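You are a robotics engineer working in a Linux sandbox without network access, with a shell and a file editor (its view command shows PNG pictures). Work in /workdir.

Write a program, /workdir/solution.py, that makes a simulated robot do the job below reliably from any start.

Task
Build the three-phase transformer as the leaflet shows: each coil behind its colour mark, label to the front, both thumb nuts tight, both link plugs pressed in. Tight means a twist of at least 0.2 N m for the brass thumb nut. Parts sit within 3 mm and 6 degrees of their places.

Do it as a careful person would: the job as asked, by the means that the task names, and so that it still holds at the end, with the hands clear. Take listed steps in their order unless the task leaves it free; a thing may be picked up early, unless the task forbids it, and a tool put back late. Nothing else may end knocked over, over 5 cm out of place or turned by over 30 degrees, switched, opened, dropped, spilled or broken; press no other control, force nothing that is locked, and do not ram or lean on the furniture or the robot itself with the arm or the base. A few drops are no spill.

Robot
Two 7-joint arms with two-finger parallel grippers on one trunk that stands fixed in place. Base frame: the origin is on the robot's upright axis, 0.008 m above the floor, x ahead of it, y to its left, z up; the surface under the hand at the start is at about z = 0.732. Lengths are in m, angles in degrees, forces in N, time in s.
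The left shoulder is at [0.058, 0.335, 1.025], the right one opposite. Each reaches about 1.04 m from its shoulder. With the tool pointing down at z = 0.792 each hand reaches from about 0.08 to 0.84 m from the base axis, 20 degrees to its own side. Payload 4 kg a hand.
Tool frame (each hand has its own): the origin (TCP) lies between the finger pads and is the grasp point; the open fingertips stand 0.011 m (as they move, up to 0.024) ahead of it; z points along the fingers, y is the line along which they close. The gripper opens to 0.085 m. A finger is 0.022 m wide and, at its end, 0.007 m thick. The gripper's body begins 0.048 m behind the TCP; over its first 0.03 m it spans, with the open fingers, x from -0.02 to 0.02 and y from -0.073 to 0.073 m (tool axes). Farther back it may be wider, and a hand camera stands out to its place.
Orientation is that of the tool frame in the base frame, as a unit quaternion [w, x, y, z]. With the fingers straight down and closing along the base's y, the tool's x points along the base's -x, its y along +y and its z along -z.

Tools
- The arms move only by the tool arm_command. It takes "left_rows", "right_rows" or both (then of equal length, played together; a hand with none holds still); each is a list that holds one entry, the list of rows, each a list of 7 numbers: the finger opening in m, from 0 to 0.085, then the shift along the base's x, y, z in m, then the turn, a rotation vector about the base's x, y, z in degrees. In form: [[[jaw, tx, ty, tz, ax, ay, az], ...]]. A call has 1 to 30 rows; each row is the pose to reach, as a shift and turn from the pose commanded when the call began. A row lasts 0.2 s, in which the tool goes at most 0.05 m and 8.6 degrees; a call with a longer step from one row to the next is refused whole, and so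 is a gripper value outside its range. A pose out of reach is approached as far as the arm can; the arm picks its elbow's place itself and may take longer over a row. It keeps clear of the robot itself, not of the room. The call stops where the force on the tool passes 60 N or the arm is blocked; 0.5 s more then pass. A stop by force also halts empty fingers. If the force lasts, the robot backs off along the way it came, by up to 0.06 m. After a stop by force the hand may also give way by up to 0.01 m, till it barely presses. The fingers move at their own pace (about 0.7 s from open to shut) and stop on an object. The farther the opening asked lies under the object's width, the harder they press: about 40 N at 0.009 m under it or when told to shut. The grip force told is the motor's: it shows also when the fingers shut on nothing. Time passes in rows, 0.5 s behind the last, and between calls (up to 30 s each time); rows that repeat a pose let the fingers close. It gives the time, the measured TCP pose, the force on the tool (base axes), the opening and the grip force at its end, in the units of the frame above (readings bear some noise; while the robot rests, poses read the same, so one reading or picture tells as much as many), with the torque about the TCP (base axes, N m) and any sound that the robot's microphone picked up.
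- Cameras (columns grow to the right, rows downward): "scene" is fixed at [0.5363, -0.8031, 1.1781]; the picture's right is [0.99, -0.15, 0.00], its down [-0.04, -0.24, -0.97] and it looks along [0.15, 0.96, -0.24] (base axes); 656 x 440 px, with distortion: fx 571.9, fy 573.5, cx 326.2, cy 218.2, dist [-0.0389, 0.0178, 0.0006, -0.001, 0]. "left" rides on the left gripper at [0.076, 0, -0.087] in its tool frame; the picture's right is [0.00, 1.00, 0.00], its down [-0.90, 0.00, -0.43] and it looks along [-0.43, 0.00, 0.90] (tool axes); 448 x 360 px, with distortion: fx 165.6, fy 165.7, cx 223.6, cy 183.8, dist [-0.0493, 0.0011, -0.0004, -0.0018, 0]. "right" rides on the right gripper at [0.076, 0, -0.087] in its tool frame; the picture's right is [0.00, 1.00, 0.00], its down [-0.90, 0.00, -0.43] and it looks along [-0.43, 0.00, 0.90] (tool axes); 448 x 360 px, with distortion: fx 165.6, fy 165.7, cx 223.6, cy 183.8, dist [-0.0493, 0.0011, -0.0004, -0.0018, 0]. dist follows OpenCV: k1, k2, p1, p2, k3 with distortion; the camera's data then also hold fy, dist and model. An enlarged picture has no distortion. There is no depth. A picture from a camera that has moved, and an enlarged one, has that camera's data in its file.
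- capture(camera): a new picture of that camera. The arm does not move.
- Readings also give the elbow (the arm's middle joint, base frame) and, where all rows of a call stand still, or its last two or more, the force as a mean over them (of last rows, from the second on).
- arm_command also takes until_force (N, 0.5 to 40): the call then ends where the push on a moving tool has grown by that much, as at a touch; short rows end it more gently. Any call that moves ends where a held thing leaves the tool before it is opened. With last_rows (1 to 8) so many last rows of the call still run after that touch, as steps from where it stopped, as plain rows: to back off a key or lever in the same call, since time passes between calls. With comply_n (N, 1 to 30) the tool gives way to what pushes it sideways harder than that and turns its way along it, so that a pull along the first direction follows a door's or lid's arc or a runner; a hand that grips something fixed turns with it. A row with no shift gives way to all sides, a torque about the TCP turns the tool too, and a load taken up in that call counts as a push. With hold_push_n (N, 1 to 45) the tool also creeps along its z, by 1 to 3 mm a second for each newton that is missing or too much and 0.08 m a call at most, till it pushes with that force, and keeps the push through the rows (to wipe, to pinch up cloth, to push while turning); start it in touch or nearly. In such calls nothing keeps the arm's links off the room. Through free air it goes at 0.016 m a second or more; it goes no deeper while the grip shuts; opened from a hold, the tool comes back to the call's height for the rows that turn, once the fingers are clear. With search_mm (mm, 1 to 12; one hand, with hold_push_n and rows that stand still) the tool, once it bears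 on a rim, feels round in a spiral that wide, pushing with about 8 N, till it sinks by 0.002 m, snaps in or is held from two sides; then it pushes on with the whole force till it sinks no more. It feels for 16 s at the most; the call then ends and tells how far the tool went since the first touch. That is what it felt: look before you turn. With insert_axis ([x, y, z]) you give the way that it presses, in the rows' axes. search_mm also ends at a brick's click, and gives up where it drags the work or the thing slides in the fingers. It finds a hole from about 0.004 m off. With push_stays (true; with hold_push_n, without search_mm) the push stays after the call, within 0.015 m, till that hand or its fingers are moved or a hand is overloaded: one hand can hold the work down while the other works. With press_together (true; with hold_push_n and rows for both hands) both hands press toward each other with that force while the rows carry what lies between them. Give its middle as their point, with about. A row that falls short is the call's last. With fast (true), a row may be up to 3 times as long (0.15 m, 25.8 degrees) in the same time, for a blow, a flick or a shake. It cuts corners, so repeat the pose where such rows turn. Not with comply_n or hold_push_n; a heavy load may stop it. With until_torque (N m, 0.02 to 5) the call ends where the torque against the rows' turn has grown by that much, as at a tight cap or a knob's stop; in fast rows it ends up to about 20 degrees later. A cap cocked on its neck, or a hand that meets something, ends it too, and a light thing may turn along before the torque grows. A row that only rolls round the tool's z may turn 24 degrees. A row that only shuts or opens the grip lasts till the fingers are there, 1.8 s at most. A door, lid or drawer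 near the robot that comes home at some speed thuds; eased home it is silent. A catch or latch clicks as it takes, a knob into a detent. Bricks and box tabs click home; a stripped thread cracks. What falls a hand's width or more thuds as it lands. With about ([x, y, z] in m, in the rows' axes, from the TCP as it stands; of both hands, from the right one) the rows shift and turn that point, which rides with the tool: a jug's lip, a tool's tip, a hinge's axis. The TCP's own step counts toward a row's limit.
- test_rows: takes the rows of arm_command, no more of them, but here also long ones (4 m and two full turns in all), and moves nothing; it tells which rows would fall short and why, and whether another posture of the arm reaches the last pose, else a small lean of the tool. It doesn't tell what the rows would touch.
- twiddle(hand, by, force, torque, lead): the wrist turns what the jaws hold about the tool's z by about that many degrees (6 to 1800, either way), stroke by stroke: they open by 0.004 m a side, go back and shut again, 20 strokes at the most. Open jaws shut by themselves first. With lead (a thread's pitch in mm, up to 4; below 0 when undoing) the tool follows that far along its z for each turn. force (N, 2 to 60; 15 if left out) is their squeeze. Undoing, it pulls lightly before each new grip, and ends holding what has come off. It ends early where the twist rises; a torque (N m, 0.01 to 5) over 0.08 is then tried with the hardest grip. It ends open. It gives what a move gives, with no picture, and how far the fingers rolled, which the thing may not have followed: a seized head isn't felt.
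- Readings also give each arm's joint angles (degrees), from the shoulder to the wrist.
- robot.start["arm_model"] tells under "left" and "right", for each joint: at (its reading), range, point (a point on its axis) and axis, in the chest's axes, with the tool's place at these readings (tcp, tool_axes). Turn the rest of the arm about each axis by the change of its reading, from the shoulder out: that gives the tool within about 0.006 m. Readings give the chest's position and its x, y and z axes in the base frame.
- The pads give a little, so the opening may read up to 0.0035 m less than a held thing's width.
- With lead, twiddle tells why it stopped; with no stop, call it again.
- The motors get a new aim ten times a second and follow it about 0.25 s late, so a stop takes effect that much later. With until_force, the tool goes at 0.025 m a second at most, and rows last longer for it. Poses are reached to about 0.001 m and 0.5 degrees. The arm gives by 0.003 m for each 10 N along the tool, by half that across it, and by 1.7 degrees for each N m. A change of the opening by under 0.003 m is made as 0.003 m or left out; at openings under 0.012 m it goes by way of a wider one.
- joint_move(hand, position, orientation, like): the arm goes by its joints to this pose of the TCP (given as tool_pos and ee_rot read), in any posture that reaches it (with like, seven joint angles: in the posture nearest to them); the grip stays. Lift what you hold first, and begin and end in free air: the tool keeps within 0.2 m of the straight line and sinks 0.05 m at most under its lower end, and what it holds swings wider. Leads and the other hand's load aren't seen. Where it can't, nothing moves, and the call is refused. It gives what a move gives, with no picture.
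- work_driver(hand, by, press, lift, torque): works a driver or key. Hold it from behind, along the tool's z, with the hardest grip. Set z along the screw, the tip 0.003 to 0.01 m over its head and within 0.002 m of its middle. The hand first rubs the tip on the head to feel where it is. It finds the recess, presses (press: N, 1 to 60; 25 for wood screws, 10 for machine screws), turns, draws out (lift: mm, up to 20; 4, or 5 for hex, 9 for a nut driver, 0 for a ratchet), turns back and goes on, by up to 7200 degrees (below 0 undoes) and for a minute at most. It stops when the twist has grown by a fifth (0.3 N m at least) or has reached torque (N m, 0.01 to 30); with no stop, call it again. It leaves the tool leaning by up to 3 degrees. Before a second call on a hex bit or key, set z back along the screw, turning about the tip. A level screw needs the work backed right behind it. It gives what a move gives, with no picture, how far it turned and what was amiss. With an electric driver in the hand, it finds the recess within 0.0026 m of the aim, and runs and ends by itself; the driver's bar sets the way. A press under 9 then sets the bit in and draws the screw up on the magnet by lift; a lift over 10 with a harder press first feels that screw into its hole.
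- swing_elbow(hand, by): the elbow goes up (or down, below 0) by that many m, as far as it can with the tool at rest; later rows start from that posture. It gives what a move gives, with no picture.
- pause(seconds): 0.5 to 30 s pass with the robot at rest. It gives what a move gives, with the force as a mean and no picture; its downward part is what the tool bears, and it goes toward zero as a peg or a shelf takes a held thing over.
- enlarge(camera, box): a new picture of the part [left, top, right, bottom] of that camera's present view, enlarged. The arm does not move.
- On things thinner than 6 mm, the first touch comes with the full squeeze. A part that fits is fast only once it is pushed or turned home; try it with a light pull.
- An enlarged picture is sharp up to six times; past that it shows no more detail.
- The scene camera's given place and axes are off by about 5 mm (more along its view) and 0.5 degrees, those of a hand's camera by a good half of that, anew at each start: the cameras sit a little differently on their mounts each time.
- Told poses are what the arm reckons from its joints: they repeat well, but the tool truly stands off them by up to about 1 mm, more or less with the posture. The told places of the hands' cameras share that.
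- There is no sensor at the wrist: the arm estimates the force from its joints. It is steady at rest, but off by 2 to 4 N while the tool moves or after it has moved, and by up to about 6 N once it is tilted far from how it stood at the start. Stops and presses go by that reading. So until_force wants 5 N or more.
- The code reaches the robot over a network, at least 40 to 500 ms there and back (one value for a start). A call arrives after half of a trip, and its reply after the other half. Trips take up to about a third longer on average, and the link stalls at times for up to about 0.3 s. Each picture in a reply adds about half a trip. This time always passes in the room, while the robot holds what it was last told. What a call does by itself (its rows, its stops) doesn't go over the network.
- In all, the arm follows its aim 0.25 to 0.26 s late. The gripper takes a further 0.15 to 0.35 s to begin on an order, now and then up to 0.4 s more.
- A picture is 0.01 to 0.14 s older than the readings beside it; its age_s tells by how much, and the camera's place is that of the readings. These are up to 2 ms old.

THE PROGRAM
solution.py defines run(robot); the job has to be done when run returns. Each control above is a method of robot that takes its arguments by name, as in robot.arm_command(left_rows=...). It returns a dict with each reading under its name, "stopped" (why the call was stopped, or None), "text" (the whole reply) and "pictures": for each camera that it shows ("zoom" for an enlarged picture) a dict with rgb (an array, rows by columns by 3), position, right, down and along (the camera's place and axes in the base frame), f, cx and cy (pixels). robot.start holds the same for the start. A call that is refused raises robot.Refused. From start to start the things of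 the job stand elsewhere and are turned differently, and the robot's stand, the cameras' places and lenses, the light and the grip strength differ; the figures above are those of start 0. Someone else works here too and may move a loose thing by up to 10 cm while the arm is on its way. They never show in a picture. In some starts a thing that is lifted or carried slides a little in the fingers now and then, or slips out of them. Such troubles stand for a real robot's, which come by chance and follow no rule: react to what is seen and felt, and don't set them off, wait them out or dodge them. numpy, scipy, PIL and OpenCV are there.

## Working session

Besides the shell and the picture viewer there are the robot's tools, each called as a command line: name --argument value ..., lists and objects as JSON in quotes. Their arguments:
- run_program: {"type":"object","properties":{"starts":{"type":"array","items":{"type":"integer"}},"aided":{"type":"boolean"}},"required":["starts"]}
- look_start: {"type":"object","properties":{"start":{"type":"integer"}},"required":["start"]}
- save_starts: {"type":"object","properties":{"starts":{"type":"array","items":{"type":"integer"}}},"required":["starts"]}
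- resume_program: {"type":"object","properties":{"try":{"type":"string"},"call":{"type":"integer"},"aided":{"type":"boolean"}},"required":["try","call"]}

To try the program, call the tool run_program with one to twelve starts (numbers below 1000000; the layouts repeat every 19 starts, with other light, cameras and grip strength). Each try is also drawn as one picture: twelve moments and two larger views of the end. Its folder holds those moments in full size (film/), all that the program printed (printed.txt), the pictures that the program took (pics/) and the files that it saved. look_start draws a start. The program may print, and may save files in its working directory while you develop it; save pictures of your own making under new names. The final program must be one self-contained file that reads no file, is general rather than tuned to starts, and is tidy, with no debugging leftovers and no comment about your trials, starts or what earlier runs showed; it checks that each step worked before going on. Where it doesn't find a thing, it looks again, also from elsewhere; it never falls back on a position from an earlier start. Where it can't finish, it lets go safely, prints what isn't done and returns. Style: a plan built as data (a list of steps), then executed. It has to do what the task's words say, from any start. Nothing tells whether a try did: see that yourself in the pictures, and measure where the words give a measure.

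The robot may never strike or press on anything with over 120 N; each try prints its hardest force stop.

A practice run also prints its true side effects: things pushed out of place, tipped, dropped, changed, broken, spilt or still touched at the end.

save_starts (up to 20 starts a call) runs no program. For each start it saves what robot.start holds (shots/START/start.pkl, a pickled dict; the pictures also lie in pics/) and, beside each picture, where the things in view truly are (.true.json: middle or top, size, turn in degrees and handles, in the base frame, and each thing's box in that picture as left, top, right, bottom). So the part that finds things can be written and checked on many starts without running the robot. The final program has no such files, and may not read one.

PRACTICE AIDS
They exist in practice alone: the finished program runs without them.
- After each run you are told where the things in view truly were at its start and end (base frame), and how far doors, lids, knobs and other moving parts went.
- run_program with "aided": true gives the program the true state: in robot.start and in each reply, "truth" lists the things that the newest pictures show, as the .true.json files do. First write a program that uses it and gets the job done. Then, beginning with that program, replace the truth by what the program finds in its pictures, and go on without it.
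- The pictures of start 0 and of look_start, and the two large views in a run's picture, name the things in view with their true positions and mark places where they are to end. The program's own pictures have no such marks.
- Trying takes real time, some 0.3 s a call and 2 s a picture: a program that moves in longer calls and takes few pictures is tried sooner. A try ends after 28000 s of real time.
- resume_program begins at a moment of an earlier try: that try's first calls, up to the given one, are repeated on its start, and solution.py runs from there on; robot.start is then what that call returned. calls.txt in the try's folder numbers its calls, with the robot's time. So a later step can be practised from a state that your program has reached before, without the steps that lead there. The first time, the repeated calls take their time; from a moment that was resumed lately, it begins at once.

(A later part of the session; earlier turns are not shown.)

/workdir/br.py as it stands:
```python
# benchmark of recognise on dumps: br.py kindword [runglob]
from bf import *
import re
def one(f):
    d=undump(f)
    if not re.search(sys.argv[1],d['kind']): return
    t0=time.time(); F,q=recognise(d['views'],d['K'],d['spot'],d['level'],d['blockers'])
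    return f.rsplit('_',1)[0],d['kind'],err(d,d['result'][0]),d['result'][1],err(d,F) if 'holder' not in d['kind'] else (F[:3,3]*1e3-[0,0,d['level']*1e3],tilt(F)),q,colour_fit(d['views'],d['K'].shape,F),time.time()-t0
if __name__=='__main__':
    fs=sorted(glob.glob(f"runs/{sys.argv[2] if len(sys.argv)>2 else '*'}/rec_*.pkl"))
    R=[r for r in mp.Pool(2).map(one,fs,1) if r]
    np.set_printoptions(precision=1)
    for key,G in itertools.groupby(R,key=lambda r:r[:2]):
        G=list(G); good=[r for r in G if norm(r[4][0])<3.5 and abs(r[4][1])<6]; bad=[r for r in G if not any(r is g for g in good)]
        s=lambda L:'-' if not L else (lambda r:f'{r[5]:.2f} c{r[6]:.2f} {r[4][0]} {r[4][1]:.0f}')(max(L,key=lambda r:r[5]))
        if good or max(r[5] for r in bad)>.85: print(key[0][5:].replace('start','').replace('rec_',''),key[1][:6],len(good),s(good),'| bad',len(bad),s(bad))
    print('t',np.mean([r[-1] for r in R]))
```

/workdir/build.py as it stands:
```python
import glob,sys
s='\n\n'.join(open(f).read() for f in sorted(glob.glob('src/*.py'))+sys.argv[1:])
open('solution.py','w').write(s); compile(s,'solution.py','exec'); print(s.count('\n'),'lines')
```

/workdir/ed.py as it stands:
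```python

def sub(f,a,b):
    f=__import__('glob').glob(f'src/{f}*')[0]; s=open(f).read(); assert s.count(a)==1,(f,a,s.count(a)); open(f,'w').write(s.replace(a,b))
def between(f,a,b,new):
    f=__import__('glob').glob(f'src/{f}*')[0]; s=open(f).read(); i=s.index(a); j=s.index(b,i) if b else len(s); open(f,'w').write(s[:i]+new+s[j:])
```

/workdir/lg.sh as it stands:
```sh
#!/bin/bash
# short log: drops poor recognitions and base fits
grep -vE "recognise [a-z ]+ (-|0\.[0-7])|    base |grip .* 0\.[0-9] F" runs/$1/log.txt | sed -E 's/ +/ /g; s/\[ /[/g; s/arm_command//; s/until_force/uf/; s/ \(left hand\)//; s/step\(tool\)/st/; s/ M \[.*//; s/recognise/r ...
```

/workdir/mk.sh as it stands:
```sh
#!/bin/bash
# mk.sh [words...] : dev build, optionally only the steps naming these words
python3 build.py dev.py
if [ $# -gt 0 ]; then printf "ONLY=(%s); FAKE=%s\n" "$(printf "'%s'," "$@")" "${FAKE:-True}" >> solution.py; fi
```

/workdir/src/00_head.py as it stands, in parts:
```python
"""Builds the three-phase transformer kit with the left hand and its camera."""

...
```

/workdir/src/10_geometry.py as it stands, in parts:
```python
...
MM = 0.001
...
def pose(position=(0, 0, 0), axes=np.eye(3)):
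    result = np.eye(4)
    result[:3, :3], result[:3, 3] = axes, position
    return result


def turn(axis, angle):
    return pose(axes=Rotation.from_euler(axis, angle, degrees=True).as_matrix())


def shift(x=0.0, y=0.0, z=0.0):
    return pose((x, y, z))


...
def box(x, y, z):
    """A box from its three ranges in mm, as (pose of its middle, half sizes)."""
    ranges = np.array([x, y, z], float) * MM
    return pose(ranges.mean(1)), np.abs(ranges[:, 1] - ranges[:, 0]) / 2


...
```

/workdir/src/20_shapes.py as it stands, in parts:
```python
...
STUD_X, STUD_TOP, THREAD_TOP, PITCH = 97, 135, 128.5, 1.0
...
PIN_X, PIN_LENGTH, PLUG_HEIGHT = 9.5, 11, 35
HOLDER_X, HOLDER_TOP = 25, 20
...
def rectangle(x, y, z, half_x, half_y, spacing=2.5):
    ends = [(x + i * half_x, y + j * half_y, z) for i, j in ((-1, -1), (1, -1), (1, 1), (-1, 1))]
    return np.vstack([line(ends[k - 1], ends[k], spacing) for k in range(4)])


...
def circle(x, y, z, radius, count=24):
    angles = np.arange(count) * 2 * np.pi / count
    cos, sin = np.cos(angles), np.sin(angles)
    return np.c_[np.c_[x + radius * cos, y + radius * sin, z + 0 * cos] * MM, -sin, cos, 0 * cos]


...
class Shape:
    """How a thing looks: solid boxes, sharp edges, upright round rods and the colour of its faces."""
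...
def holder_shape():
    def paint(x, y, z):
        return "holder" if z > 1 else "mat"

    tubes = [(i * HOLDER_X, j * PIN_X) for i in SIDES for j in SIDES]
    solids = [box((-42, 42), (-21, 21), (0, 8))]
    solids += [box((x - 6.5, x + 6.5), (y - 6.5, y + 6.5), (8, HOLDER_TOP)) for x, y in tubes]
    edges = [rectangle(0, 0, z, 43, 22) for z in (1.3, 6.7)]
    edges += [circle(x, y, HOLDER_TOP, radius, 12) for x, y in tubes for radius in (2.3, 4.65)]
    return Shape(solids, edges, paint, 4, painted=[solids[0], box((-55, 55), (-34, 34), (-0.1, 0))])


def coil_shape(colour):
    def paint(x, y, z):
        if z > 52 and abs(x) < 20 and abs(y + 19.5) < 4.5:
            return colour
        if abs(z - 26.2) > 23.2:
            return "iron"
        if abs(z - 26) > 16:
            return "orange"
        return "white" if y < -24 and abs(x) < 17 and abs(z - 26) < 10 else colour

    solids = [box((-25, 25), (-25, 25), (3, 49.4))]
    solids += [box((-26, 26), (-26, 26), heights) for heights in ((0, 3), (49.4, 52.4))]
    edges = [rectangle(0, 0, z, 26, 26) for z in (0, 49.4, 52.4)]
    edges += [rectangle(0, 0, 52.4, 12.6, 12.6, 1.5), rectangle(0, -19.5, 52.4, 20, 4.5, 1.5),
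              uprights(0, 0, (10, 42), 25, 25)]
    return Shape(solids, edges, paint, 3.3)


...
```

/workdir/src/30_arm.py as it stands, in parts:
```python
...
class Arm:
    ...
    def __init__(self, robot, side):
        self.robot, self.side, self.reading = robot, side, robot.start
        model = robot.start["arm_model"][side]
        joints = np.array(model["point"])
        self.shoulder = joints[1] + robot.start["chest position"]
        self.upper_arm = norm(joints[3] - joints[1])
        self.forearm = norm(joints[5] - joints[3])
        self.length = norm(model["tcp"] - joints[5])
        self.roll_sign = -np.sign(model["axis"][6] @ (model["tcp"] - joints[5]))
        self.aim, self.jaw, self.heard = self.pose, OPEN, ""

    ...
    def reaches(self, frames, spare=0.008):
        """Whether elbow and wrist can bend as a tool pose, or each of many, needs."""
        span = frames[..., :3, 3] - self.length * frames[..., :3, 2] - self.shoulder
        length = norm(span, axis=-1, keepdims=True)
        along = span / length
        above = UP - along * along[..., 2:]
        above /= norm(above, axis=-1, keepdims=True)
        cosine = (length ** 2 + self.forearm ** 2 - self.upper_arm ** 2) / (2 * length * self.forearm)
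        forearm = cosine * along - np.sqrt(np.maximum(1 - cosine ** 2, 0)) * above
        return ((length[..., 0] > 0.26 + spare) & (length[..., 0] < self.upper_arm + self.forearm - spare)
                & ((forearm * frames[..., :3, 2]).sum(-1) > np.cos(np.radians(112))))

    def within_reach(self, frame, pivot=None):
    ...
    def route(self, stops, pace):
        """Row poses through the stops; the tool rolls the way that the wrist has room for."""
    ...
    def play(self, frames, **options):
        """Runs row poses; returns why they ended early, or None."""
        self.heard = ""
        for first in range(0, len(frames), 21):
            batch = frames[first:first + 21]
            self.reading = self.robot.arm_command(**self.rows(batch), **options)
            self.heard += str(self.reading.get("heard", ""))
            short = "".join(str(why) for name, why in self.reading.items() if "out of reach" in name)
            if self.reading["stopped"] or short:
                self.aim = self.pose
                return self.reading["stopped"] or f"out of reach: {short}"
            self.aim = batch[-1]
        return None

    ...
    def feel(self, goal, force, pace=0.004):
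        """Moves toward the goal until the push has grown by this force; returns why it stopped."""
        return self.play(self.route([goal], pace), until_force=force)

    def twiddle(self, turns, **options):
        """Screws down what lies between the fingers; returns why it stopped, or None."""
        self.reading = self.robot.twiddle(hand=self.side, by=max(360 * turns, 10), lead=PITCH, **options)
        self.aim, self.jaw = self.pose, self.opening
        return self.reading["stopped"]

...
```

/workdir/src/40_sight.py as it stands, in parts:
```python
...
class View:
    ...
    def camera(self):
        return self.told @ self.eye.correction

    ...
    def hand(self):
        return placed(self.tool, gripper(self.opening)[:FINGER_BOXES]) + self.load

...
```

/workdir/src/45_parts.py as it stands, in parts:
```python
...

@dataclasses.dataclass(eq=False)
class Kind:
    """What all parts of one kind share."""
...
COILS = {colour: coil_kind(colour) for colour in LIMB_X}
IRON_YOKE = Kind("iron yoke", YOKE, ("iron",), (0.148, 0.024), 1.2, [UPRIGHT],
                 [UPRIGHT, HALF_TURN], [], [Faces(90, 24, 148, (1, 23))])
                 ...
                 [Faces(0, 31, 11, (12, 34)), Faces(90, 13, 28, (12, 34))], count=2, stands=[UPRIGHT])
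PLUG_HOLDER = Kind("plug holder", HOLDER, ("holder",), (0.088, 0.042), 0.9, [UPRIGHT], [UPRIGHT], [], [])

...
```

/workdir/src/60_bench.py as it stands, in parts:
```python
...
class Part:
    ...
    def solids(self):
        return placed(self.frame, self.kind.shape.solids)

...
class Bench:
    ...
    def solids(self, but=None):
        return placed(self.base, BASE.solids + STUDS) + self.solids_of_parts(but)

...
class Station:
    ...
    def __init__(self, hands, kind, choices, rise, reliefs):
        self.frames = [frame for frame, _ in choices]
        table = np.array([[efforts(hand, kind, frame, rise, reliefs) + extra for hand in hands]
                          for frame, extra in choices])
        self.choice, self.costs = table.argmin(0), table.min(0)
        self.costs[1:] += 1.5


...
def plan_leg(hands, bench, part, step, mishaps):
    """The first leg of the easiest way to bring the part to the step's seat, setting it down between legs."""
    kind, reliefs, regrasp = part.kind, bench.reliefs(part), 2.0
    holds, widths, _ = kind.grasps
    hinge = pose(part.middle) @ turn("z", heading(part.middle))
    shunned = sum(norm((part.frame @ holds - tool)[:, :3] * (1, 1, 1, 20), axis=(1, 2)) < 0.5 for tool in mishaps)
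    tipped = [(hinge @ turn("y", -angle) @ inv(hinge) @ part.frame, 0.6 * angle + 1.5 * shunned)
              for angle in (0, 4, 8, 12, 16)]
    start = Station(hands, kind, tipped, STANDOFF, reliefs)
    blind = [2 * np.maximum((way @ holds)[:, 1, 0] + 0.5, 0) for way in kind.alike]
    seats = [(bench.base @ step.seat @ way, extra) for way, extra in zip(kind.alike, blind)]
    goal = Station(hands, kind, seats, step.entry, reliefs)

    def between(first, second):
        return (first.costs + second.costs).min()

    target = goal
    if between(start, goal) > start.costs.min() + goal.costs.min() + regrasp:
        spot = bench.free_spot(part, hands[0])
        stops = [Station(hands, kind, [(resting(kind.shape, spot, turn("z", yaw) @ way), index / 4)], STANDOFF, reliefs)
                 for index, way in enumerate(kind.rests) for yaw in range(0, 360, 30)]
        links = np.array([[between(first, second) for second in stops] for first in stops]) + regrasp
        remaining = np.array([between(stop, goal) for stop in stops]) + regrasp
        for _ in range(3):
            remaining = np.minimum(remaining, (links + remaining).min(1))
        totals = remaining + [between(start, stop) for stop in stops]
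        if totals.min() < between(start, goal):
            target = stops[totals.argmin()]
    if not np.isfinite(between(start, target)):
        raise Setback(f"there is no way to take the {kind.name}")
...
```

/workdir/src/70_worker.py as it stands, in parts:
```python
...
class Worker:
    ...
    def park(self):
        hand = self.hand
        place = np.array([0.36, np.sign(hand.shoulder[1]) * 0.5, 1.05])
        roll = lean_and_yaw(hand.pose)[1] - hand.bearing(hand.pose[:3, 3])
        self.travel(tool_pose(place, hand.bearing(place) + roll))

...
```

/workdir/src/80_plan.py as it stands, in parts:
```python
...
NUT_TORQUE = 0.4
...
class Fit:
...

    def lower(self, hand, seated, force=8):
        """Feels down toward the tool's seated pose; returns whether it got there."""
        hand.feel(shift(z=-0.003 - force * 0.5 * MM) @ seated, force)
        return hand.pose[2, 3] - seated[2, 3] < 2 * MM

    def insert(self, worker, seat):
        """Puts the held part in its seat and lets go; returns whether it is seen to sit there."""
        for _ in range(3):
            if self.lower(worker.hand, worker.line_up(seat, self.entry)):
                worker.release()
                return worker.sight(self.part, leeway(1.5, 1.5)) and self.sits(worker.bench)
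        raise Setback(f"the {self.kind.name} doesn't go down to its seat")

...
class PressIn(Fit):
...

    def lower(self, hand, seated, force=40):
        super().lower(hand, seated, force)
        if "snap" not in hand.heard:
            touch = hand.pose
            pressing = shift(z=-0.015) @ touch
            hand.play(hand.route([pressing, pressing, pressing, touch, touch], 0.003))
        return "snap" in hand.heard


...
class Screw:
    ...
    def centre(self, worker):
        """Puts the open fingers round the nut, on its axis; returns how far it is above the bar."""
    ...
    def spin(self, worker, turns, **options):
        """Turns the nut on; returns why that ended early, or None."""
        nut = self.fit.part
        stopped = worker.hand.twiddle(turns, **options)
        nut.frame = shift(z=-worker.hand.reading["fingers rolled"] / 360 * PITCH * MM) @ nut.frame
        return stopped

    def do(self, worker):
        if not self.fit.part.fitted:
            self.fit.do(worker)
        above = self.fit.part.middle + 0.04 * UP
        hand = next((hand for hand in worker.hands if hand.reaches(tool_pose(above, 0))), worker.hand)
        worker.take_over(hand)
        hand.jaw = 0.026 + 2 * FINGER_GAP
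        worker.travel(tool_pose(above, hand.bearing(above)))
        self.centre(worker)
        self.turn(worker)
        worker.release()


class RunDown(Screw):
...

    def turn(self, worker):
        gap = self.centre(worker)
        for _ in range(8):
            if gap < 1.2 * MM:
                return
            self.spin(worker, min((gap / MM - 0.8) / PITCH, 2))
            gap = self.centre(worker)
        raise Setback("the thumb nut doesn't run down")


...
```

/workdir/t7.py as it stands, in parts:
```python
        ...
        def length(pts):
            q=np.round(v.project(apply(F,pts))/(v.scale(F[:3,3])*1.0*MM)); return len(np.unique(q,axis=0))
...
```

```bash
cd /workdir && cat > tmp/e.py <<'EOF'
import sys; sys.path.insert(0,'.')
from ed import *
sub('00','"""Builds the three-phase transformer kit with the left hand and its camera."""','''"""Builds the three-phase transformer kit.

The hand cameras find the base and the parts by fitting their shapes to enlarged pictures.
make_plan lists the leaflet's steps; run carries them out, and each step checks its own result.
"""''')
between('20','    solids = [box((-42, 42), (-21, 21), (0, 8))]','def coil_shape','''    solids = [box((-41, 41), (-23, 23), (0, 8))]
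    solids += [box((x - 7, x + 7), (y - 7, y + 7), (8, HOLDER_TOP)) for x, y in tubes]
    edges = [rectangle(0, 0, z, 42, 24) for z in (1.2, 6.8)]
    edges += [circle(x, y, HOLDER_TOP, radius, 12) for x, y in tubes for radius in (2.3, 4.65)]
    return Shape(solids, edges, paint, 4, painted=[solids[0], box((-54, 54), (-36, 36), (-0.1, 0))])


''')
sub('45','(0.088, 0.042), 0.9','(0.084, 0.046), 0.9')
sub('30','''        return ((length[..., 0] > 0.26 + spare) & (length[..., 0] < self.upper_arm + self.forearm - spare)
''','''        return ((length[..., 0] > 0.26 + spare) & (length[..., 0] < self.upper_arm + self.forearm - spare)
                & (self.outward * frames[..., 1, 3] > -0.22)
''')
sub('30','''        """Whether elbow and wrist can bend as a tool pose, or each of many, needs."""''','''        """Whether a tool pose, or each of many, suits elbow and wrist and is clear of the waiting arm."""''')
sub('30','''        self.upper_arm = norm(joints[3] - joints[1])
''','''        self.outward = np.sign(self.shoulder[1])
        self.upper_arm = norm(joints[3] - joints[1])
''')
sub('70','np.sign(hand.shoulder[1]) * 0.5','hand.outward * 0.5')
sub('60','self.costs[1:] += 1.5','self.costs[1:] += 4')
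sub('60','0.6 * angle + 1.5 * shunned','0.6 * angle + 2.5 * shunned')
between('80','    def lower(self, hand, seated, force=8):','    def insert','''    def lower(self, hand, seated):
        """Feels down toward the tool's seated pose; returns whether it got there."""
        return hand.sink(seated, 8) < 2 * MM

''')
between('80','    def lower(self, hand, seated, force=40):','@dataclasses.dataclass(eq=False)\nclass Screw','''    def lower(self, hand, seated):
        """Presses only once the pins have entered; the plug snaps as it goes home."""
        hand.heard = ""
        if hand.sink(seated, 8) > (PIN_LENGTH - 2.5) * MM:
            return False
        hand.sink(seated, 40)
        if "snap" not in hand.heard:
            touch = hand.pose
            pressing = shift(z=-0.015) @ touch
            hand.play(hand.route([pressing, pressing, pressing, touch, touch], 0.003))
        return "snap" in hand.heard


''')
sub('30','''        self.heard = ""
        for first in''','''        for first in''')
sub('30','''    def twiddle(self''','''    def sink(self, goal, force):
        """Pushes down toward the goal with this force; returns how far above it the tool ends."""
        self.feel(shift(z=-(3 + force / 2) * MM) @ goal, force)
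        return self.pose[2, 3] - goal[2, 3]

    def twiddle(self''')
sub('80','''        self.centre(worker)
        self.turn(worker)
''','''        self.centre(worker)
        self.turn(worker, self.centre(worker))
''')
sub('80','''    def turn(self, worker):
        gap = self.centre(worker)
        for _ in range(8):''','''    def turn(self, worker, gap):
        for _ in range(8):''')
sub('80','''    def turn(self, worker):
        for _ in range(3):
            tight = "torque asked" in str(self.spin(worker, 2, torque=NUT_TORQUE))
''','''    def turn(self, worker, gap):
        for _ in range(3 + int(gap / MM / PITCH / 2)):
            tight = "torque asked" in str(self.spin(worker, 2, torque=NUT_TORQUE))
''')
EOF
python3 tmp/e.py && sed -i "s|^_wrap(Fit,'lower'.*|_wrap(Arm,'sink',lambda r,s,g,f:_log(f'sink {f} gap {r*1e3:.1f}',s.force))|" dev.py && python3 br.py "holder" 2>&1 | tail -20; python3 br.py "coil|yoke|bar|nut" 2>&1 | tail -50
```

```text
015_0/0029 plug h 0 - | bad 1 1.33 c0.67 [720.  181.7  -0.1] 0
015_11/0029 plug h 0 - | bad 1 1.34 c0.65 [586.  212.8  -0.1] 0
015_11/0053 plug h 0 - | bad 1 1.30 c0.67 [585.8 212.8   0.2] 0
015_15/0029 plug h 0 - | bad 2 1.51 c0.73 [589.9  63.   -0.2] 0
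015_5/0029 plug h 0 - | bad 1 1.37 c0.66 [554.2 -13.6   0. ] 0
t 0.9041338165601095
011_1/0029 yellow 1 1.53 c0.56 [-0.3  0.1 -1. ] 0 | bad 0 -
012_2/0029 yellow 1 1.52 c0.56 [ 1.   2.  -0.9] 0 | bad 1 0.80 c-0.01 [111.7 -28.3   2.3] 80
012_2/0059 green  1 1.28 c0.40 [ 1.4  1.7 -0.9] 0 | bad 0 -
012_2/0084 red co 1 1.36 c0.41 [ 0.4  1.7 -0.9] 0 | bad 0 -
012_2/0105 iron y 2 1.69 c0.85 [ 0.3  1.8 -1.1] 0 | bad 0 -
012_2/0140 clamp  2 1.98 c1.00 [ 1.1  1.3 -0.7] 0 | bad 0 -
013_2/0029 yellow 1 1.52 c0.55 [ 1.   2.  -0.7] 0 | bad 1 0.77 c0.01 [115.  -31.8   2.1] 79
013_2/0052 green  1 1.30 c0.41 [ 1.1  2.  -0.4] 0 | bad 0 -
013_2/0074 red co 1 1.35 c0.41 [ 0.2  1.7 -0.5] 0 | bad 0 -
013_2/0096 iron y 2 1.68 c0.85 [ 0.1  1.7 -1.2] 0 | bad 0 -
013_2/0119 clamp  2 1.98 c1.00 [ 0.9  1.2 -0.1] 0 | bad 0 -
013_2/0142 thumb  1 1.65 c0.98 [1.8 0.8 0.1] 0 | bad 1 0.04 c-0.18 [-37.1  -9.1  -5.7] 81
013_2/0177 thumb  1 1.50 c0.86 [ 1.5  0.8 -1.3] 0 | bad 1 0.65 c0.37 [ 21.6 -37.2  -5.4] 107
013_2/0203 thumb  1 1.75 c0.99 [ 0.9  1.7 -1. ] 0 | bad 0 -
013_2/0241 thumb  1 1.73 c0.99 [ 1.1  0.9 -1.6] 0 | bad 0 -
014_2/0029 yellow 1 1.52 c0.57 [ 1.1  1.8 -0.4] 0 | bad 1 0.78 c-0.03 [101.3 -48.3   5.3] 142
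014_2/0052 green  1 1.30 c0.40 [ 1.3  1.8 -0.3] 0 | bad 0 -
014_2/0074 red co 1 1.33 c0.43 [ 0.4  1.6 -0.4] 0 | bad 0 -
014_2/0096 iron y 2 1.70 c0.86 [ 0.1  1.7 -0.7] 0 | bad 0 -
014_2/0119 clamp  2 1.97 c1.00 [1.  1.1 0.4] 0 | bad 0 -
014_2/0142 thumb  1 1.61 c0.95 [ 1.7  0.5 -0.3] 0 | bad 1 0.04 c-0.17 [-36.8  -9.1  -3.8] 84
014_2/0181 thumb  1 1.57 c0.89 [ 1.5  0.6 -0.6] 0 | bad 1 0.65 c0.37 [ 17.1 -37.1  -3.6] 107
t 2.9413693853326746
```

```bash
cd /workdir && python3 - <<'EOF'
from ed import *
sub('45','(0.084, 0.046), 0.9','(0.084, 0.046), 1.0')
sub('45','(0.148, 0.024), 1.2','(0.148, 0.024), 1.3')
EOF
./mk.sh; df -h . | tail -1; du -sh runs
```

```text
1790 lines
/dev/vda        252G  2.2G   79G   3% /
696M	runs
```

run_program --starts '[0,10,14,17,11,16]' --aided true

```text
start 0: the program ran to its end; ended at 2572 s after 465 calls; force stops 0; side effects: none; picture: runs/016_start0/film.png
truly, at the start (base frame, m): yellow coil middle [0.697, 0.554, 0.758], turned -66.0 degrees; green coil middle [0.857, 0.495, 0.758], turned -74.0 degrees; red coil middle [0.524, 0.407, 0.758], turned -92.0 degrees; iron yoke middle [0.635, 0.615, 0.744], turned 14.0 degrees; clamp bar middle [0.696, 0.732, 0.74], turned -168.0 degrees; brass thumb nut middle [0.834, 0.241, 0.74], turned -91.0 degrees; link plug middle [0.714, 0.174, 0.747], turned 113.0 degrees; brass thumb nut middle [0.796, 0.143, 0.74], turned -116.0 degrees; link plug middle [0.744, 0.187, 0.759], turned -78.0 degrees; green terminal block middle [0.709, 0.064, 0.747], turned -72.0 degrees; green practice plug middle [0.189, 0.733, 0.739], turned 12.0 degrees; orange plug-in relay middle [0.723, 0.0, 0.753], turned -84.0 degrees
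truly, at the end (base frame, m): yellow coil middle [0.712, 0.434, 0.796], turned -78.0 degrees; green coil middle [0.726, 0.373, 0.796], turned -78.0 degrees; red coil middle [0.739, 0.312, 0.796], turned -78.0 degrees; iron yoke middle [0.725, 0.372, 0.839], turned -78.0 degrees; clamp bar middle [0.724, 0.373, 0.849], turned 102.0 degrees; brass thumb nut middle [0.705, 0.467, 0.863], turned 61.0 degrees; link plug middle [0.714, 0.174, 0.747], turned 113.0 degrees; brass thumb nut middle [0.745, 0.278, 0.866], turned -175.0 degrees; link plug middle [0.744, 0.187, 0.759], turned -78.0 degrees; green practice plug middle [0.189, 0.733, 0.739], turned 12.0 degrees
[465 p168 t2572] PRINT Not done: run the right thumb nut down; tighten the right thumb nut; tighten the left thumb nut; make sure that the right thumb nut is still tight; find the plugs' holder; press the left link plug in; press the right link plug in | setbacks 8 real 2981

start 10: the program ran to its end; ended at 1865 s after 658 calls; force stops 0; side effects: none; picture: runs/016_start10/film.png
truly, at the start (base frame, m): yellow coil middle [0.76, 0.231, 0.776], turned -94.0 degrees; green coil middle [0.843, 0.172, 0.776], turned -106.0 degrees; red coil middle [0.522, 0.184, 0.776], turned -102.0 degrees; iron yoke middle [0.508, 0.043, 0.762], turned 113.0 degrees; clamp bar middle [0.834, 0.011, 0.757], turned -120.0 degrees; brass thumb nut middle [0.714, -0.1, 0.758], turned 178.0 degrees; link plug middle [0.589, -0.093, 0.776], turned -104.0 degrees; brass thumb nut middle [0.753, -0.148, 0.758], turned -76.0 degrees; link plug middle [0.672, -0.115, 0.758], turned -100.0 degrees; orange plug-in relay middle [0.536, -0.264, 0.77], turned -110.0 degrees; green terminal block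 middle [0.552, -0.2, 0.765], turned -98.0 degrees; blue plug-in relay middle [0.521, -0.327, 0.77], turned -96.0 degrees; blue plug-in relay middle [0.606, -0.282, 0.77], turned -99.0 degrees; orange terminal block middle [0.622, -0.218, 0.765], turned -111.0 degrees; orange plug-in relay middle [0.591, -0.344, 0.77], turned -114.0 degrees; fuse cartridge middle [0.692, -0.237, 0.775], turned -104.0 degrees
truly, at the end (base frame, m): yellow coil middle [0.716, 0.131, 0.814], turned -104.0 degrees; green coil middle [0.701, 0.07, 0.814], turned -103.0 degrees; red coil middle [0.686, 0.009, 0.814], turned -104.0 degrees; iron yoke middle [0.701, 0.07, 0.857], turned 76.0 degrees; clamp bar middle [0.701, 0.071, 0.867], turned -104.0 degrees; brass thumb nut middle [0.678, -0.024, 0.884], turned 114.0 degrees; link plug middle [0.626, 0.06, 0.787], turned 76.0 degrees; brass thumb nut middle [0.724, 0.164, 0.88], turned 23.0 degrees; link plug middle [0.64, 0.113, 0.787], turned 76.0 degrees; green practice plug middle [0.376, 0.628, 0.756], turned -14.0 degrees; blue plug-in relay middle [0.521, -0.327, 0.77], turned -96.0 degrees; orange plug-in relay middle [0.591, -0.344, 0.77], turned -114.0 degrees; orange plug-in relay middle [0.536, -0.264, 0.77], turned -110.0 degrees; blue plug-in relay middle [0.606, -0.282, 0.77], turned -99.0 degrees; fuse cartridge middle [0.662, -0.361, 0.775], turned -104.0 degrees
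[658 p249 t1865] PRINT The transformer is built. | setbacks 9 real 1819

start 14: the program ran to its end; ended at 4268 s after 450 calls; force stops 0; side effects: none; picture: runs/016_start14/film.png
truly, at the start (base frame, m): yellow coil middle [0.671, 0.582, 0.758], turned -75.0 degrees; green coil middle [0.744, 0.604, 0.758], turned -158.0 degrees; red coil middle [0.548, 0.532, 0.758], turned 12.0 degrees; iron yoke middle [0.67, 0.754, 0.744], turned -31.0 degrees; clamp bar middle [0.833, 0.459, 0.739], turned 110.0 degrees; brass thumb nut middle [0.81, 0.302, 0.74], turned -132.0 degrees; link plug middle [0.682, 0.176, 0.746], turned 69.0 degrees; brass thumb nut middle [0.825, 0.191, 0.74], turned -71.0 degrees; link plug middle [0.715, 0.199, 0.758], turned -80.0 degrees; transformer base middle [0.685, 0.382, 0.799], turned -80.0 degrees
truly, at the end (base frame, m): yellow coil middle [0.695, 0.446, 0.796], turned -80.0 degrees; green coil middle [0.705, 0.385, 0.796], turned -80.0 degrees; red coil middle [0.715, 0.323, 0.796], turned -80.0 degrees; iron yoke middle [0.704, 0.386, 0.838], turned -81.0 degrees; clamp bar middle [0.703, 0.386, 0.85], turned 99.0 degrees; brass thumb nut middle [0.688, 0.481, 0.862], turned -176.0 degrees; link plug middle [0.682, 0.176, 0.746], turned 69.0 degrees; brass thumb nut middle [0.72, 0.29, 0.87], turned -169.0 degrees; link plug middle [0.715, 0.199, 0.758], turned -80.0 degrees
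[450 p173 t4268] PRINT Not done: run the right thumb nut down; tighten the right thumb nut; tighten the left thumb nut; make sure that the right thumb nut is still tight; find the plugs' holder; press the left link plug in; press the right link plug in | setbacks 7 real 4878

start 17: the program ran to its end; ended at 722 s after 292 calls; force stops 0; side effects: none; picture: runs/016_start17/film.png
truly, at the start (base frame, m): yellow coil middle [0.749, 0.332, 0.776], turned 164.0 degrees; green coil middle [0.86, 0.212, 0.776], turned -60.0 degrees; red coil middle [0.601, 0.32, 0.776], turned -144.0 degrees; iron yoke middle [0.731, 0.442, 0.762], turned 0.0 degrees; clamp bar middle [0.835, 0.021, 0.757], turned -99.0 degrees; brass thumb nut middle [0.723, -0.044, 0.758], turned -105.0 degrees; link plug middle [0.602, -0.045, 0.776], turned -101.0 degrees; brass thumb nut middle [0.746, -0.122, 0.758], turned -74.0 degrees; link plug middle [0.651, -0.055, 0.776], turned -101.0 degrees; green terminal block middle [0.572, -0.155, 0.765], turned -95.0 degrees; orange plug-in relay middle [0.559, -0.22, 0.77], turned -107.0 degrees; orange terminal block middle [0.642, -0.168, 0.765], turned -108.0 degrees; blue plug-in relay middle [0.63, -0.233, 0.77], turned -96.0 degrees; blue plug-in relay middle [0.548, -0.282, 0.77], turned -93.0 degrees; fuse cartridge middle [0.714, -0.183, 0.775], turned -101.0 degrees; orange plug-in relay middle [0.618, -0.296, 0.77], turned -111.0 degrees
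truly, at the end (base frame, m): yellow coil middle [0.719, 0.185, 0.814], turned -101.0 degrees; green coil middle [0.46, 0.18, 0.776], turned -79.0 degrees; red coil middle [0.601, 0.32, 0.776], turned -144.0 degrees; iron yoke middle [0.731, 0.442, 0.762], turned 0.0 degrees; clamp bar middle [0.835, 0.021, 0.757], turned -99.0 degrees; brass thumb nut middle [0.723, -0.044, 0.758], turned -105.0 degrees; link plug middle [0.602, -0.045, 0.776], turned -101.0 degrees; brass thumb nut middle [0.746, -0.122, 0.758], turned -74.0 degrees; link plug middle [0.651, -0.055, 0.776], turned -101.0 degrees; green practice plug middle [0.349, 0.663, 0.756], turned -11.0 degrees; blue plug-in relay middle [0.548, -0.282, 0.77], turned -93.0 degrees; orange plug-in relay middle [0.618, -0.296, 0.77], turned -111.0 degrees; orange plug-in relay middle [0.559, -0.22, 0.77], turned -107.0 degrees
t on its stud; run the left thumb nut down; put the right thumb nut on its stud; run the right thumb nut down; tighten the right thumb nut; tighten the left thumb nut; make sure that the right thumb nut is still tight; find the plugs' holder; press the left link plug in; press the right link plug in | setbacks 7 real 641

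start 11: the program ran to its end; ended at 1457 s after 485 calls; force stops 0; side effects: none; picture: runs/016_start11/film.png
truly, at the start (base frame, m): yellow coil middle [0.561, 0.621, 0.759], turned -79.0 degrees; green coil middle [0.675, 0.613, 0.759], turned 135.0 degrees; red coil middle [0.374, 0.526, 0.759], turned -81.0 degrees; iron yoke middle [0.482, 0.761, 0.745], turned 158.0 degrees; clamp bar middle [0.723, 0.367, 0.74], turned -93.0 degrees; brass thumb nut middle [0.667, 0.257, 0.741], turned -171.0 degrees; link plug middle [0.587, 0.218, 0.747], turned -78.0 degrees; brass thumb nut middle [0.767, 0.223, 0.741], turned -48.0 degrees; link plug middle [0.611, 0.216, 0.759], turned -78.0 degrees; transformer base middle [0.573, 0.398, 0.8], turned -78.0 degrees; orange plug-in relay middle [0.589, 0.029, 0.753], turned -84.0 degrees; green terminal block middle [0.575, 0.094, 0.748], turned -72.0 degrees; blue plug-in relay middle [0.602, -0.034, 0.753], turned -70.0 degrees; blue plug-in relay middle [0.659, 0.044, 0.753], turned -73.0 degrees; orange terminal block middle [0.646, 0.108, 0.748], turned -85.0 degrees; orange plug-in relay middle [0.672, -0.019, 0.753], turned -88.0 degrees
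truly, at the end (base frame, m): yellow coil middle [0.58, 0.463, 0.797], turned -78.0 degrees; green coil middle [0.592, 0.402, 0.797], turned -78.0 degrees; red coil middle [0.606, 0.342, 0.797], turned -78.0 degrees; iron yoke middle [0.593, 0.401, 0.839], turned 102.0 degrees; clamp bar middle [0.593, 0.402, 0.848], turned 102.0 degrees; brass thumb nut middle [0.613, 0.307, 0.864], turned 55.0 degrees; link plug middle [0.519, 0.414, 0.77], turned 102.0 degrees; brass thumb nut middle [0.573, 0.497, 0.864], turned 71.0 degrees; link plug middle [0.53, 0.361, 0.77], turned -78.0 degrees; transformer base middle [0.573, 0.398, 0.8], turned -78.0 degrees
[485 p201 t1457] PRINT The transformer is built. | setbacks 1 real 1451

start 16: the program ran to its end; ended at 1411 s after 471 calls; force stops 0; side effects: none; picture: runs/016_start16/film.png
truly, at the start (base frame, m): yellow coil middle [0.557, 0.652, 0.76], turned 2.0 degrees; green coil middle [0.702, 0.672, 0.76], turned -37.0 degrees; red coil middle [0.367, 0.494, 0.76], turned -101.0 degrees; iron yoke middle [0.423, 0.686, 0.746], turned -167.0 degrees; clamp bar middle [0.708, 0.501, 0.742], turned 73.0 degrees; brass thumb nut middle [0.652, 0.243, 0.742], turned -93.0 degrees; link plug middle [0.546, 0.241, 0.761], turned -79.0 degrees; brass thumb nut middle [0.739, 0.287, 0.742], turned -136.0 degrees; link plug middle [0.595, 0.25, 0.761], turned -79.0 degrees; orange plug-in relay middle [0.569, 0.063, 0.755], turned -85.0 degrees; blue plug-in relay middle [0.581, 0.0, 0.755], turned -71.0 degrees; green terminal block middle [0.557, 0.128, 0.749], turned -73.0 degrees; transformer base middle [0.56, 0.432, 0.802], turned -79.0 degrees; blue plug-in relay middle [0.64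, 0.076, 0.755], turned -74.0 degrees; orange plug-in relay middle [0.652, 0.013, 0.755], turned -89.0 degrees; orange terminal block middle [0.627, 0.141, 0.749], turned -86.0 degrees
truly, at the end (base frame, m): yellow coil middle [0.569, 0.497, 0.798], turned -79.0 degrees; green coil middle [0.58, 0.435, 0.798], turned -79.0 degrees; red coil middle [0.592, 0.375, 0.798], turned -79.0 degrees; iron yoke middle [0.58, 0.437, 0.84], turned -79.0 degrees; clamp bar middle [0.58, 0.436, 0.85], turned 101.0 degrees; brass thumb nut middle [0.562, 0.531, 0.865], turned 11.0 degrees; link plug middle [0.516, 0.396, 0.771], turned 101.0 degrees; link plug middle [0.506, 0.449, 0.771], turned -79.0 degrees; transformer base middle [0.56, 0.432, 0.802], turned -79.0 degrees
[471 p191 t1410] PRINT The transformer is built. | setbacks 3 real 1436
```

```bash
cd /workdir; for s in 0 10 14 17 11 16; do echo "== $s"; ./lg.sh 016_start$s 200 | grep -E "PRINT|=====" | cut -c1-170 | awk '/=====/{printf "%s ", $3; next}{print}' ; done
```

```text
== 0
t0] t42] t87] [57 p25 t116] PRINT Could not put the green coil on its limb: the fingers missed the green coil
t197] t240] t278] t319] t379] t603] t699] [270 p108 t1039] PRINT Could not run the right nut down: the thumb nut doesn't run down
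[302 p118 t1294] PRINT Could not run the right nut down: the thumb nut doesn't run down
[334 p128 t1553] PRINT Could not run the right nut down: the thumb nut doesn't run down
[366 p138 t1805] PRINT Could not run the right nut down: the thumb nut doesn't run down
[398 p148 t2057] PRINT Could not run the right nut down: the thumb nut doesn't run down
[430 p158 t2312] PRINT Could not run the right nut down: the thumb nut doesn't run down
[462 p168 t2564] PRINT Could not run the right nut down: the thumb nut doesn't run down
t2564] [465 p168 t2572] PRINT Not done: run the right nut down; tighten the right thumb nut; tighten the left thumb nut; make sure that the right thumb nut is still tight; find 
== 10
t0] t46] t94] [58 p25 t123] PRINT Could not put the green coil on its limb: the fingers missed the green coil
[90 p33 t203] PRINT Could not put the green coil on its limb: a move ended early (stopped in row 15: the held thing left the tool; the commanded pose is now the measured 
[117 p44 t263] PRINT Could not put the green coil on its limb: the fingers missed the green coil
[131 p47 t304] PRINT Could not put the green coil on its limb: a move ended early (stopped in row 6: the held thing left the tool; the commanded pose is now the measured 
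[145 p50 t336] PRINT Could not put the green coil on its limb: a move ended early (stopped in row 13: the held thing left the tool; the commanded pose is now the measured
t439] t487] t524] t611] t701] t928] [335 p120 t976] PRINT Could not put the right nut on its stud: a move ended early (stopped in row 9 (right hand): the held thing left the tool; the commanded pose is now 
t1055] t1076] t1240] t1273] t1338] t1350] [439 p152 t1442] PRINT Could not press the left plug in: a move ended early (stopped in row 9: the held thing left the tool; the commanded pose is now the measured one)
[490 p179 t1521] PRINT Could not press the left plug in: the link plug doesn't go down to its seat
[548 p208 t1618] PRINT Could not press the left plug in: the link plug doesn't go down to its seat
t1739] t1856] [658 p249 t1865] PRINT The transformer is built.
== 14
t0] t42] t89] t134] t179] t221] t290] t352] t578] t648] [261 p113 t1165] PRINT Could not run the right nut down: the thumb nut doesn't run down
[292 p123 t1679] PRINT Could not run the right nut down: the thumb nut doesn't run down
[323 p133 t2194] PRINT Could not run the right nut down: the thumb nut doesn't run down
[354 p143 t2711] PRINT Could not run the right nut down: the thumb nut doesn't run down
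[385 p153 t3229] PRINT Could not run the right nut down: the thumb nut doesn't run down
[416 p163 t3745] PRINT Could not run the right nut down: the thumb nut doesn't run down
[447 p173 t4261] PRINT Could not run the right nut down: the thumb nut doesn't run down
t4261] [450 p173 t4268] PRINT Not done: run the right nut down; tighten the right thumb nut; tighten the left thumb nut; make sure that the right thumb nut is still tight; find 
== 17
t0] t47] t94] [61 p25 t139] PRINT Could not put the green coil on its limb: a move ended early (stopped in row 6: the held thing left the tool; the commanded pose is now the measured o
[119 p49 t283] PRINT Could not put the green coil on its limb: the green coil has moved
[127 p52 t313] PRINT Could not put the green coil on its limb: the green coil has moved
[155 p65 t384] PRINT Could not put the green coil on its limb: the green coil has moved
[201 p87 t482] PRINT Could not put the green coil on its limb: no loose green coil is in sight
[270 p108 t672] PRINT Could not put the green coil on its limb: a move ended early (stopped in row 6: the arm was blocked; the commanded pose is now the measured one)
[289 p113 t715] PRINT Could not put the green coil on its limb: a move ended early (stopped in row 9: the held thing left the tool; the commanded pose is now the measured
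t715] [292 p113 t722] PRINT Not done: put the green coil on its limb; put the red coil on its limb; lay the yoke on the limbs; put the clamp bar over the yoke; put the left nut
== 11
t0] t44] t90] t139] t184] t226] t274] t346] t538] t591] t784] t818] t861] t890] t895] t1149] [415 p171 t1293] PRINT Could not press the right plug in: no loose link plug is in sight
t1450] [485 p201 t1457] PRINT The transformer is built.
== 16
t0] t46] t96] [59 p25 t126] PRINT Could not put the green coil on its limb: a move ended early (stopped in row 1: the held thing left the tool; the commanded pose is now the measured o
t174] t223] t264] t310] t384] t578] t654] t848] t895] t926] t971] t977] [338 p141 t1129] PRINT Could not press the left plug in: the link plug doesn't go down to its seat
[402 p166 t1265] PRINT Could not press the left plug in: the link plug has slid too far in the fingers
t1346] t1403] [471 p191 t1410] PRINT The transformer is built.
```

```bash
cd /workdir && ./lg.sh 016_start14 230 | awk '/put the left thumb/{f=1} f' | head -75 | sed "s/'hand': 'left', //; s/np.float64//"
```

```text
(no output)
```

```bash
cd /workdir && ./lg.sh 016_start14 200 | awk '/put the clamp/{f=1} f' | head -75 | sed -E "s/'hand': 'left', //; s/np.float64//; s/, 'lead': 1.0//"
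```

```text
[118 p52 t221] ===== put the clamp bar over the yoke
[122 p54 t230] rec clamp bar 1.99 col 1.00 err [0.2 -0.2 -0.1] dyaw -1 tilt 0/0
[122 p54 t230] leg left last tips [0. 0. 7.5] w 0.033 | pick lean 12 roll -79 tipped 12 | put lean 0 roll -85 1.4s
[124 p55 t241] fol clamp bar 1.98 col 0.99 st [-0.2 0.2 0.4 0.3 -0.2 -0.1] err [0. -0. -0.5] dyaw -0 tilt 0/0
[127 p55 t249] grip 21.0 -> 34.0 51.3 F [0. 1.5 3.4]
[131 p57 t255] fol clamp bar 1.20 col 0.41 st [0.3 0.2 2.1 -0.8 0.8 -0.2] err [0.2 -0.4 -1.3] dyaw -0 tilt 1/10
[135 p60 t258] fol clamp bar 1.20 col 0.40 st [0.3 0.3 -1.7 -0.8 -2.6 -0.1] err [0.1 -0.9 -0.6] dyaw -0 tilt 2/9
[139 p63 t260] fol clamp bar 1.20 col 0.40 st [-0.1 -0. -0.2 0. -0.2 0.1] err [0.2 -0.4 -0.2] dyaw 0 tilt 0/9
[142 p64 t266]  {'uf': 8} | stop: row 7: TOUCH | [704.6 385.2 872.1] F [-0.5, 0.9, 4.1]
[142 p64 t266] sink 8 gap 2.9 [-0.5 0.9 4.1]
[145 p66 t268] fol clamp bar 1.23 col 0.40 st [-0.3 0. 0.2 -0.4 -1. -0.1] err [-0.5 -1. -0.1] dyaw 0 tilt 1/6
[149 p69 t271] fol clamp bar 1.24 col 0.38 st [0. 0. -0.2 -0.2 -0. -0. ] err [-0.2 -0.5 0.6] dyaw 1 tilt 0/5
[152 p70 t276]  {'uf': 8} | stop: row 8: TOUCH | [704. 385.2 871.6] F [-0.1, -1.4, 3.1]
[152 p70 t276] sink 8 gap 2.5 [-0.1 -1.4 3.1]
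[155 p72 t278] fol clamp bar 1.22 col 0.38 st [-0.3 -0.1 1. -0.3 -0.4 0.4] err [-0.1 0. -1.1] dyaw -0 tilt 0/5
[159 p75 t282] fol clamp bar 1.22 col 0.39 st [0.1 0. 0.1 -0.3 0.1 -0. ] err [-0.1 0.1 -1.3] dyaw -1 tilt 1/5
[162 p76 t287]  {'uf': 8} | stop: row 7: TOUCH | [703.7 386.1 871.8] F [1.5, -0.4, 2.5]
[162 p76 t287] sink 8 gap 1.5 [1.5 -0.4 2.5]
[165 p77 t290] fol clamp bar 1.90 col 0.93 st [-0.1 0.7 0.4 0.1 0.3 -0. ] err [0. -0.3 0. ] dyaw 0 tilt 0/0
[165 p77 t290] sits True [-0.9 0.1 0.9 -0.3 -0.4 179.9]
[165 p77 t290] ===== put the left nut on its stud
[169 p79 t298] rec nut 1.59 col 0.98 err [-0. -0.6 -0.4] dyaw -121 tilt 0/0
[169 p79 t298] leg left last tips [-0.7 -0.4 4.6] w 0.026000000000000002 | pick lean 7 roll -41 tipped 0 | put lean 7 roll 117 5.0s
[171 p80 t319] fol nut 1.76 col 1.00 st [-0.6 0.1 0.1 -0.1 0. -0. ] err [-0.6 -0.2 -0.6] dyaw -121 tilt 0/0
[174 p80 t327] grip 14.0 -> 26.0 51.5 F [1.6 -0.5 3.3]
[179 p82 t337] fol nut 1.78 col 0.91 st [0.4 0.1 -0.4 0.2 0.8 0. ] err [0.5 -0. 0. ] dyaw -122 tilt 1/0
[183 p85 t342] fol nut 1.78 col 0.92 st [0.1 -0. -0.1 0.1 0.2 0. ] err [-0.2 -0.7 0.1] dyaw -121 tilt 0/1
[186 p86 t348]  {'uf': 8} | stop: row 5: TOUCH | [689.5 478.8 888.8] F [-0.3, 1.0, 2.3]
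[186 p86 t348] sink 8 gap 0.4 [-0.3 1. 2.3]
[189 p87 t352] fol nut 1.59 col 0.78 st [-0.2 -0.4 -0.3 0.7 -0. 0.1] err [0. -0.6 0.1] dyaw -122 tilt 0/0
[189 p87 t352] sits True [0.2 -0.2 1. -0.3 -0.3 -0.2]
[189 p87 t352] ===== run the left nut down
[191 p88 t358] fol nut 1.76 col 0.94 st [0.1 -0.1 0.7 0.2 0.5 0. ] err [0.1 -0.5 -0.6] dyaw -41 tilt 1/0
[191 p88 t358] sits True [-0. 0. 0.3 0.5 -0.1 80.5]
[192 p88 t361] nut gap 6.8
[193 p89 t361] fol nut 1.78 col 0.96 st [-0. -0.2 -0.5 0. 0.3 0. ] err [0.1 -0.3 -0.1] dyaw -41 tilt 0/0
[193 p89 t361] sits True [-0.3 0. 0.8 0.3 -0.1 80.5]
[194 p89 t364] nut gap 7.3
[195 p89 t423] twiddle {'by': 720} | stop: None | {'fingers rolled': 720.0, 'strokes': 6} [688. 480.7 888.4] F [0.7, -1.8, 2.0]
[196 p90 t423] fol nut 1.77 col 0.95 st [0. 0.3 0.1 0.1 0.4 -0. ] err [0.2 -0.5 -0.2] dyaw -41 tilt 0/0
[196 p90 t423] sits True [0. 0.1 -1.3 0.4 -0.1 80.5]
[197 p90 t426] nut gap 5.2
[198 p90 t486] twiddle {'by': 720} | stop: None | {'fingers rolled': 720.0, 'strokes': 6} [688.1 480.4 886. ] F [-0.1, 0.1, 2.3]
[199 p91 t486] fol nut 1.74 col 0.92 st [-0.2 -0. -0.1 0. 0.4 -0. ] err [0.1 -0.5 -0.1] dyaw -40 tilt 0/0
[199 p91 t486] sits True [0. 0. -3.2 0.3 -0.2 80.5]
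[200 p91 t489] nut gap 3.3
[201 p91 t549] twiddle {'by': 720} | stop: None | {'fingers rolled': 720.0, 'strokes': 6} [688. 480.5 884.1] F [-0.4, 2.0, 1.1]
[202 p92 t549] fol nut 1.75 col 0.90 st [0.4 0. -0.1 -0.2 0.7 4.4] err [0.6 -0.4 -0. ] dyaw -43 tilt 1/0
[202 p92 t549] sits True [0. 0.5 -5.1 0.4 -0.6 76.1]
[203 p92 t551] nut gap 1.4
[204 p92 t572] twiddle {'by': (215.6697671964818)} | stop: None | {'fingers rolled': 216.0, 'strokes': 3} [687.7 481.1 882.1] F [0.3, 2.1, -0.7]
[205 p93 t572] fol nut 1.68 col 0.82 st [-0.2 0.3 0.1 0.2 0.8 -5.9] err [0.4 -0.6 0.2] dyaw -177 tilt 1/0
[205 p93 t572] sits True [0.2 0.3 -5.8 0.4 -0.7 86.4]
[206 p93 t574] nut gap 0.7
[208 p93 t578] ===== put the right nut on its stud
[212 p95 t584] rec nut 1.61 col 0.99 err [0.2 -1. -0.9] dyaw -180 tilt 0/0
[212 p95 t584] leg left last tips [-0.5 -0.9 6.6] w 0.026000000000000002 | pick lean 15 roll -0 tipped 0 | put lean 15 roll -107 3.3s
[214 p96 t615] fol nut 1.83 col 0.97 st [-0.4 -0.2 -0.1 -0.3 0.1 -0.1] err [-0.2 -0.7 -0.9] dyaw -180 tilt 0/0
[217 p96 t624] grip 14.0 -> 26.0 52.2 F [1. 0.4 3.1]
[222 p98 t632] fol nut 1.71 col 0.91 st [0.1 0.1 -0.5 0. 1.1 0. ] err [0.5 -0.4 0.2] dyaw -179 tilt 1/0
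[226 p101 t638] fol nut 1.73 col 0.92 st [-0.2 -0. 0.1 0.1 -0.5 0. ] err [-0.3 0.3 -0.2] dyaw -179 tilt 1/2
[229 p102 t644]  {'uf': 8} | stop: row 5: TOUCH | [721.7 294.3 891.1] F [1.4, 0.5, 3.2]
[229 p102 t644] sink 8 gap 1.0 [1.4 0.5 3.2]
[232 p103 t648] fol nut 1.67 col 0.93 st [-0.2 -0.9 0.7 1.6 1.9 0.4] err [-0.2 -0.5 -1.1] dyaw 180 tilt 3/2
[232 p103 t648] sits True [0.2 0.8 0.7 -1.7 -2.5 90.1]
[232 p103 t648] ===== run the right nut down
[234 p104 t655] fol nut 1.75 col 0.94 st [-0.2 0. -0.9 -2. 1.2 -0. ] err [-0.2 -0.9 -0.2] dyaw 170 tilt 2/2
[234 p104 t655] sits True [0.4 0.7 1.7 -1. -2.3 80.5]
[235 p104 t658] nut gap 8.2
[236 p105 t658] fol nut 1.82 col 0.96 st [-0.6 -0.3 0. -2.3 1. -0. ] err [-0.6 -0.8 -0.2] dyaw 170 tilt 3/2
[236 p105 t658] sits True [0.3 0.3 1.7 -1.5 -2.3 80.5]
[237 p105 t660] nut gap 8.2
[238 p105 t721] twiddle {'by': 720} | stop: None | {'fingers rolled': 720.0, 'strokes': 6} [719.9 289.1 889.9] F [0.8, 0.2, 1.1]
[239 p106 t721] fol nut 1.82 col 0.96 st [-0.4 -0.5 -2.2 -2.3 1. -0. ] err [0.2 -0.6 0. ] dyaw 169 tilt 3/2
[239 p106 t721] sits True [0.1 0.1 1.9 -1.4 -2.3 80.5]
```

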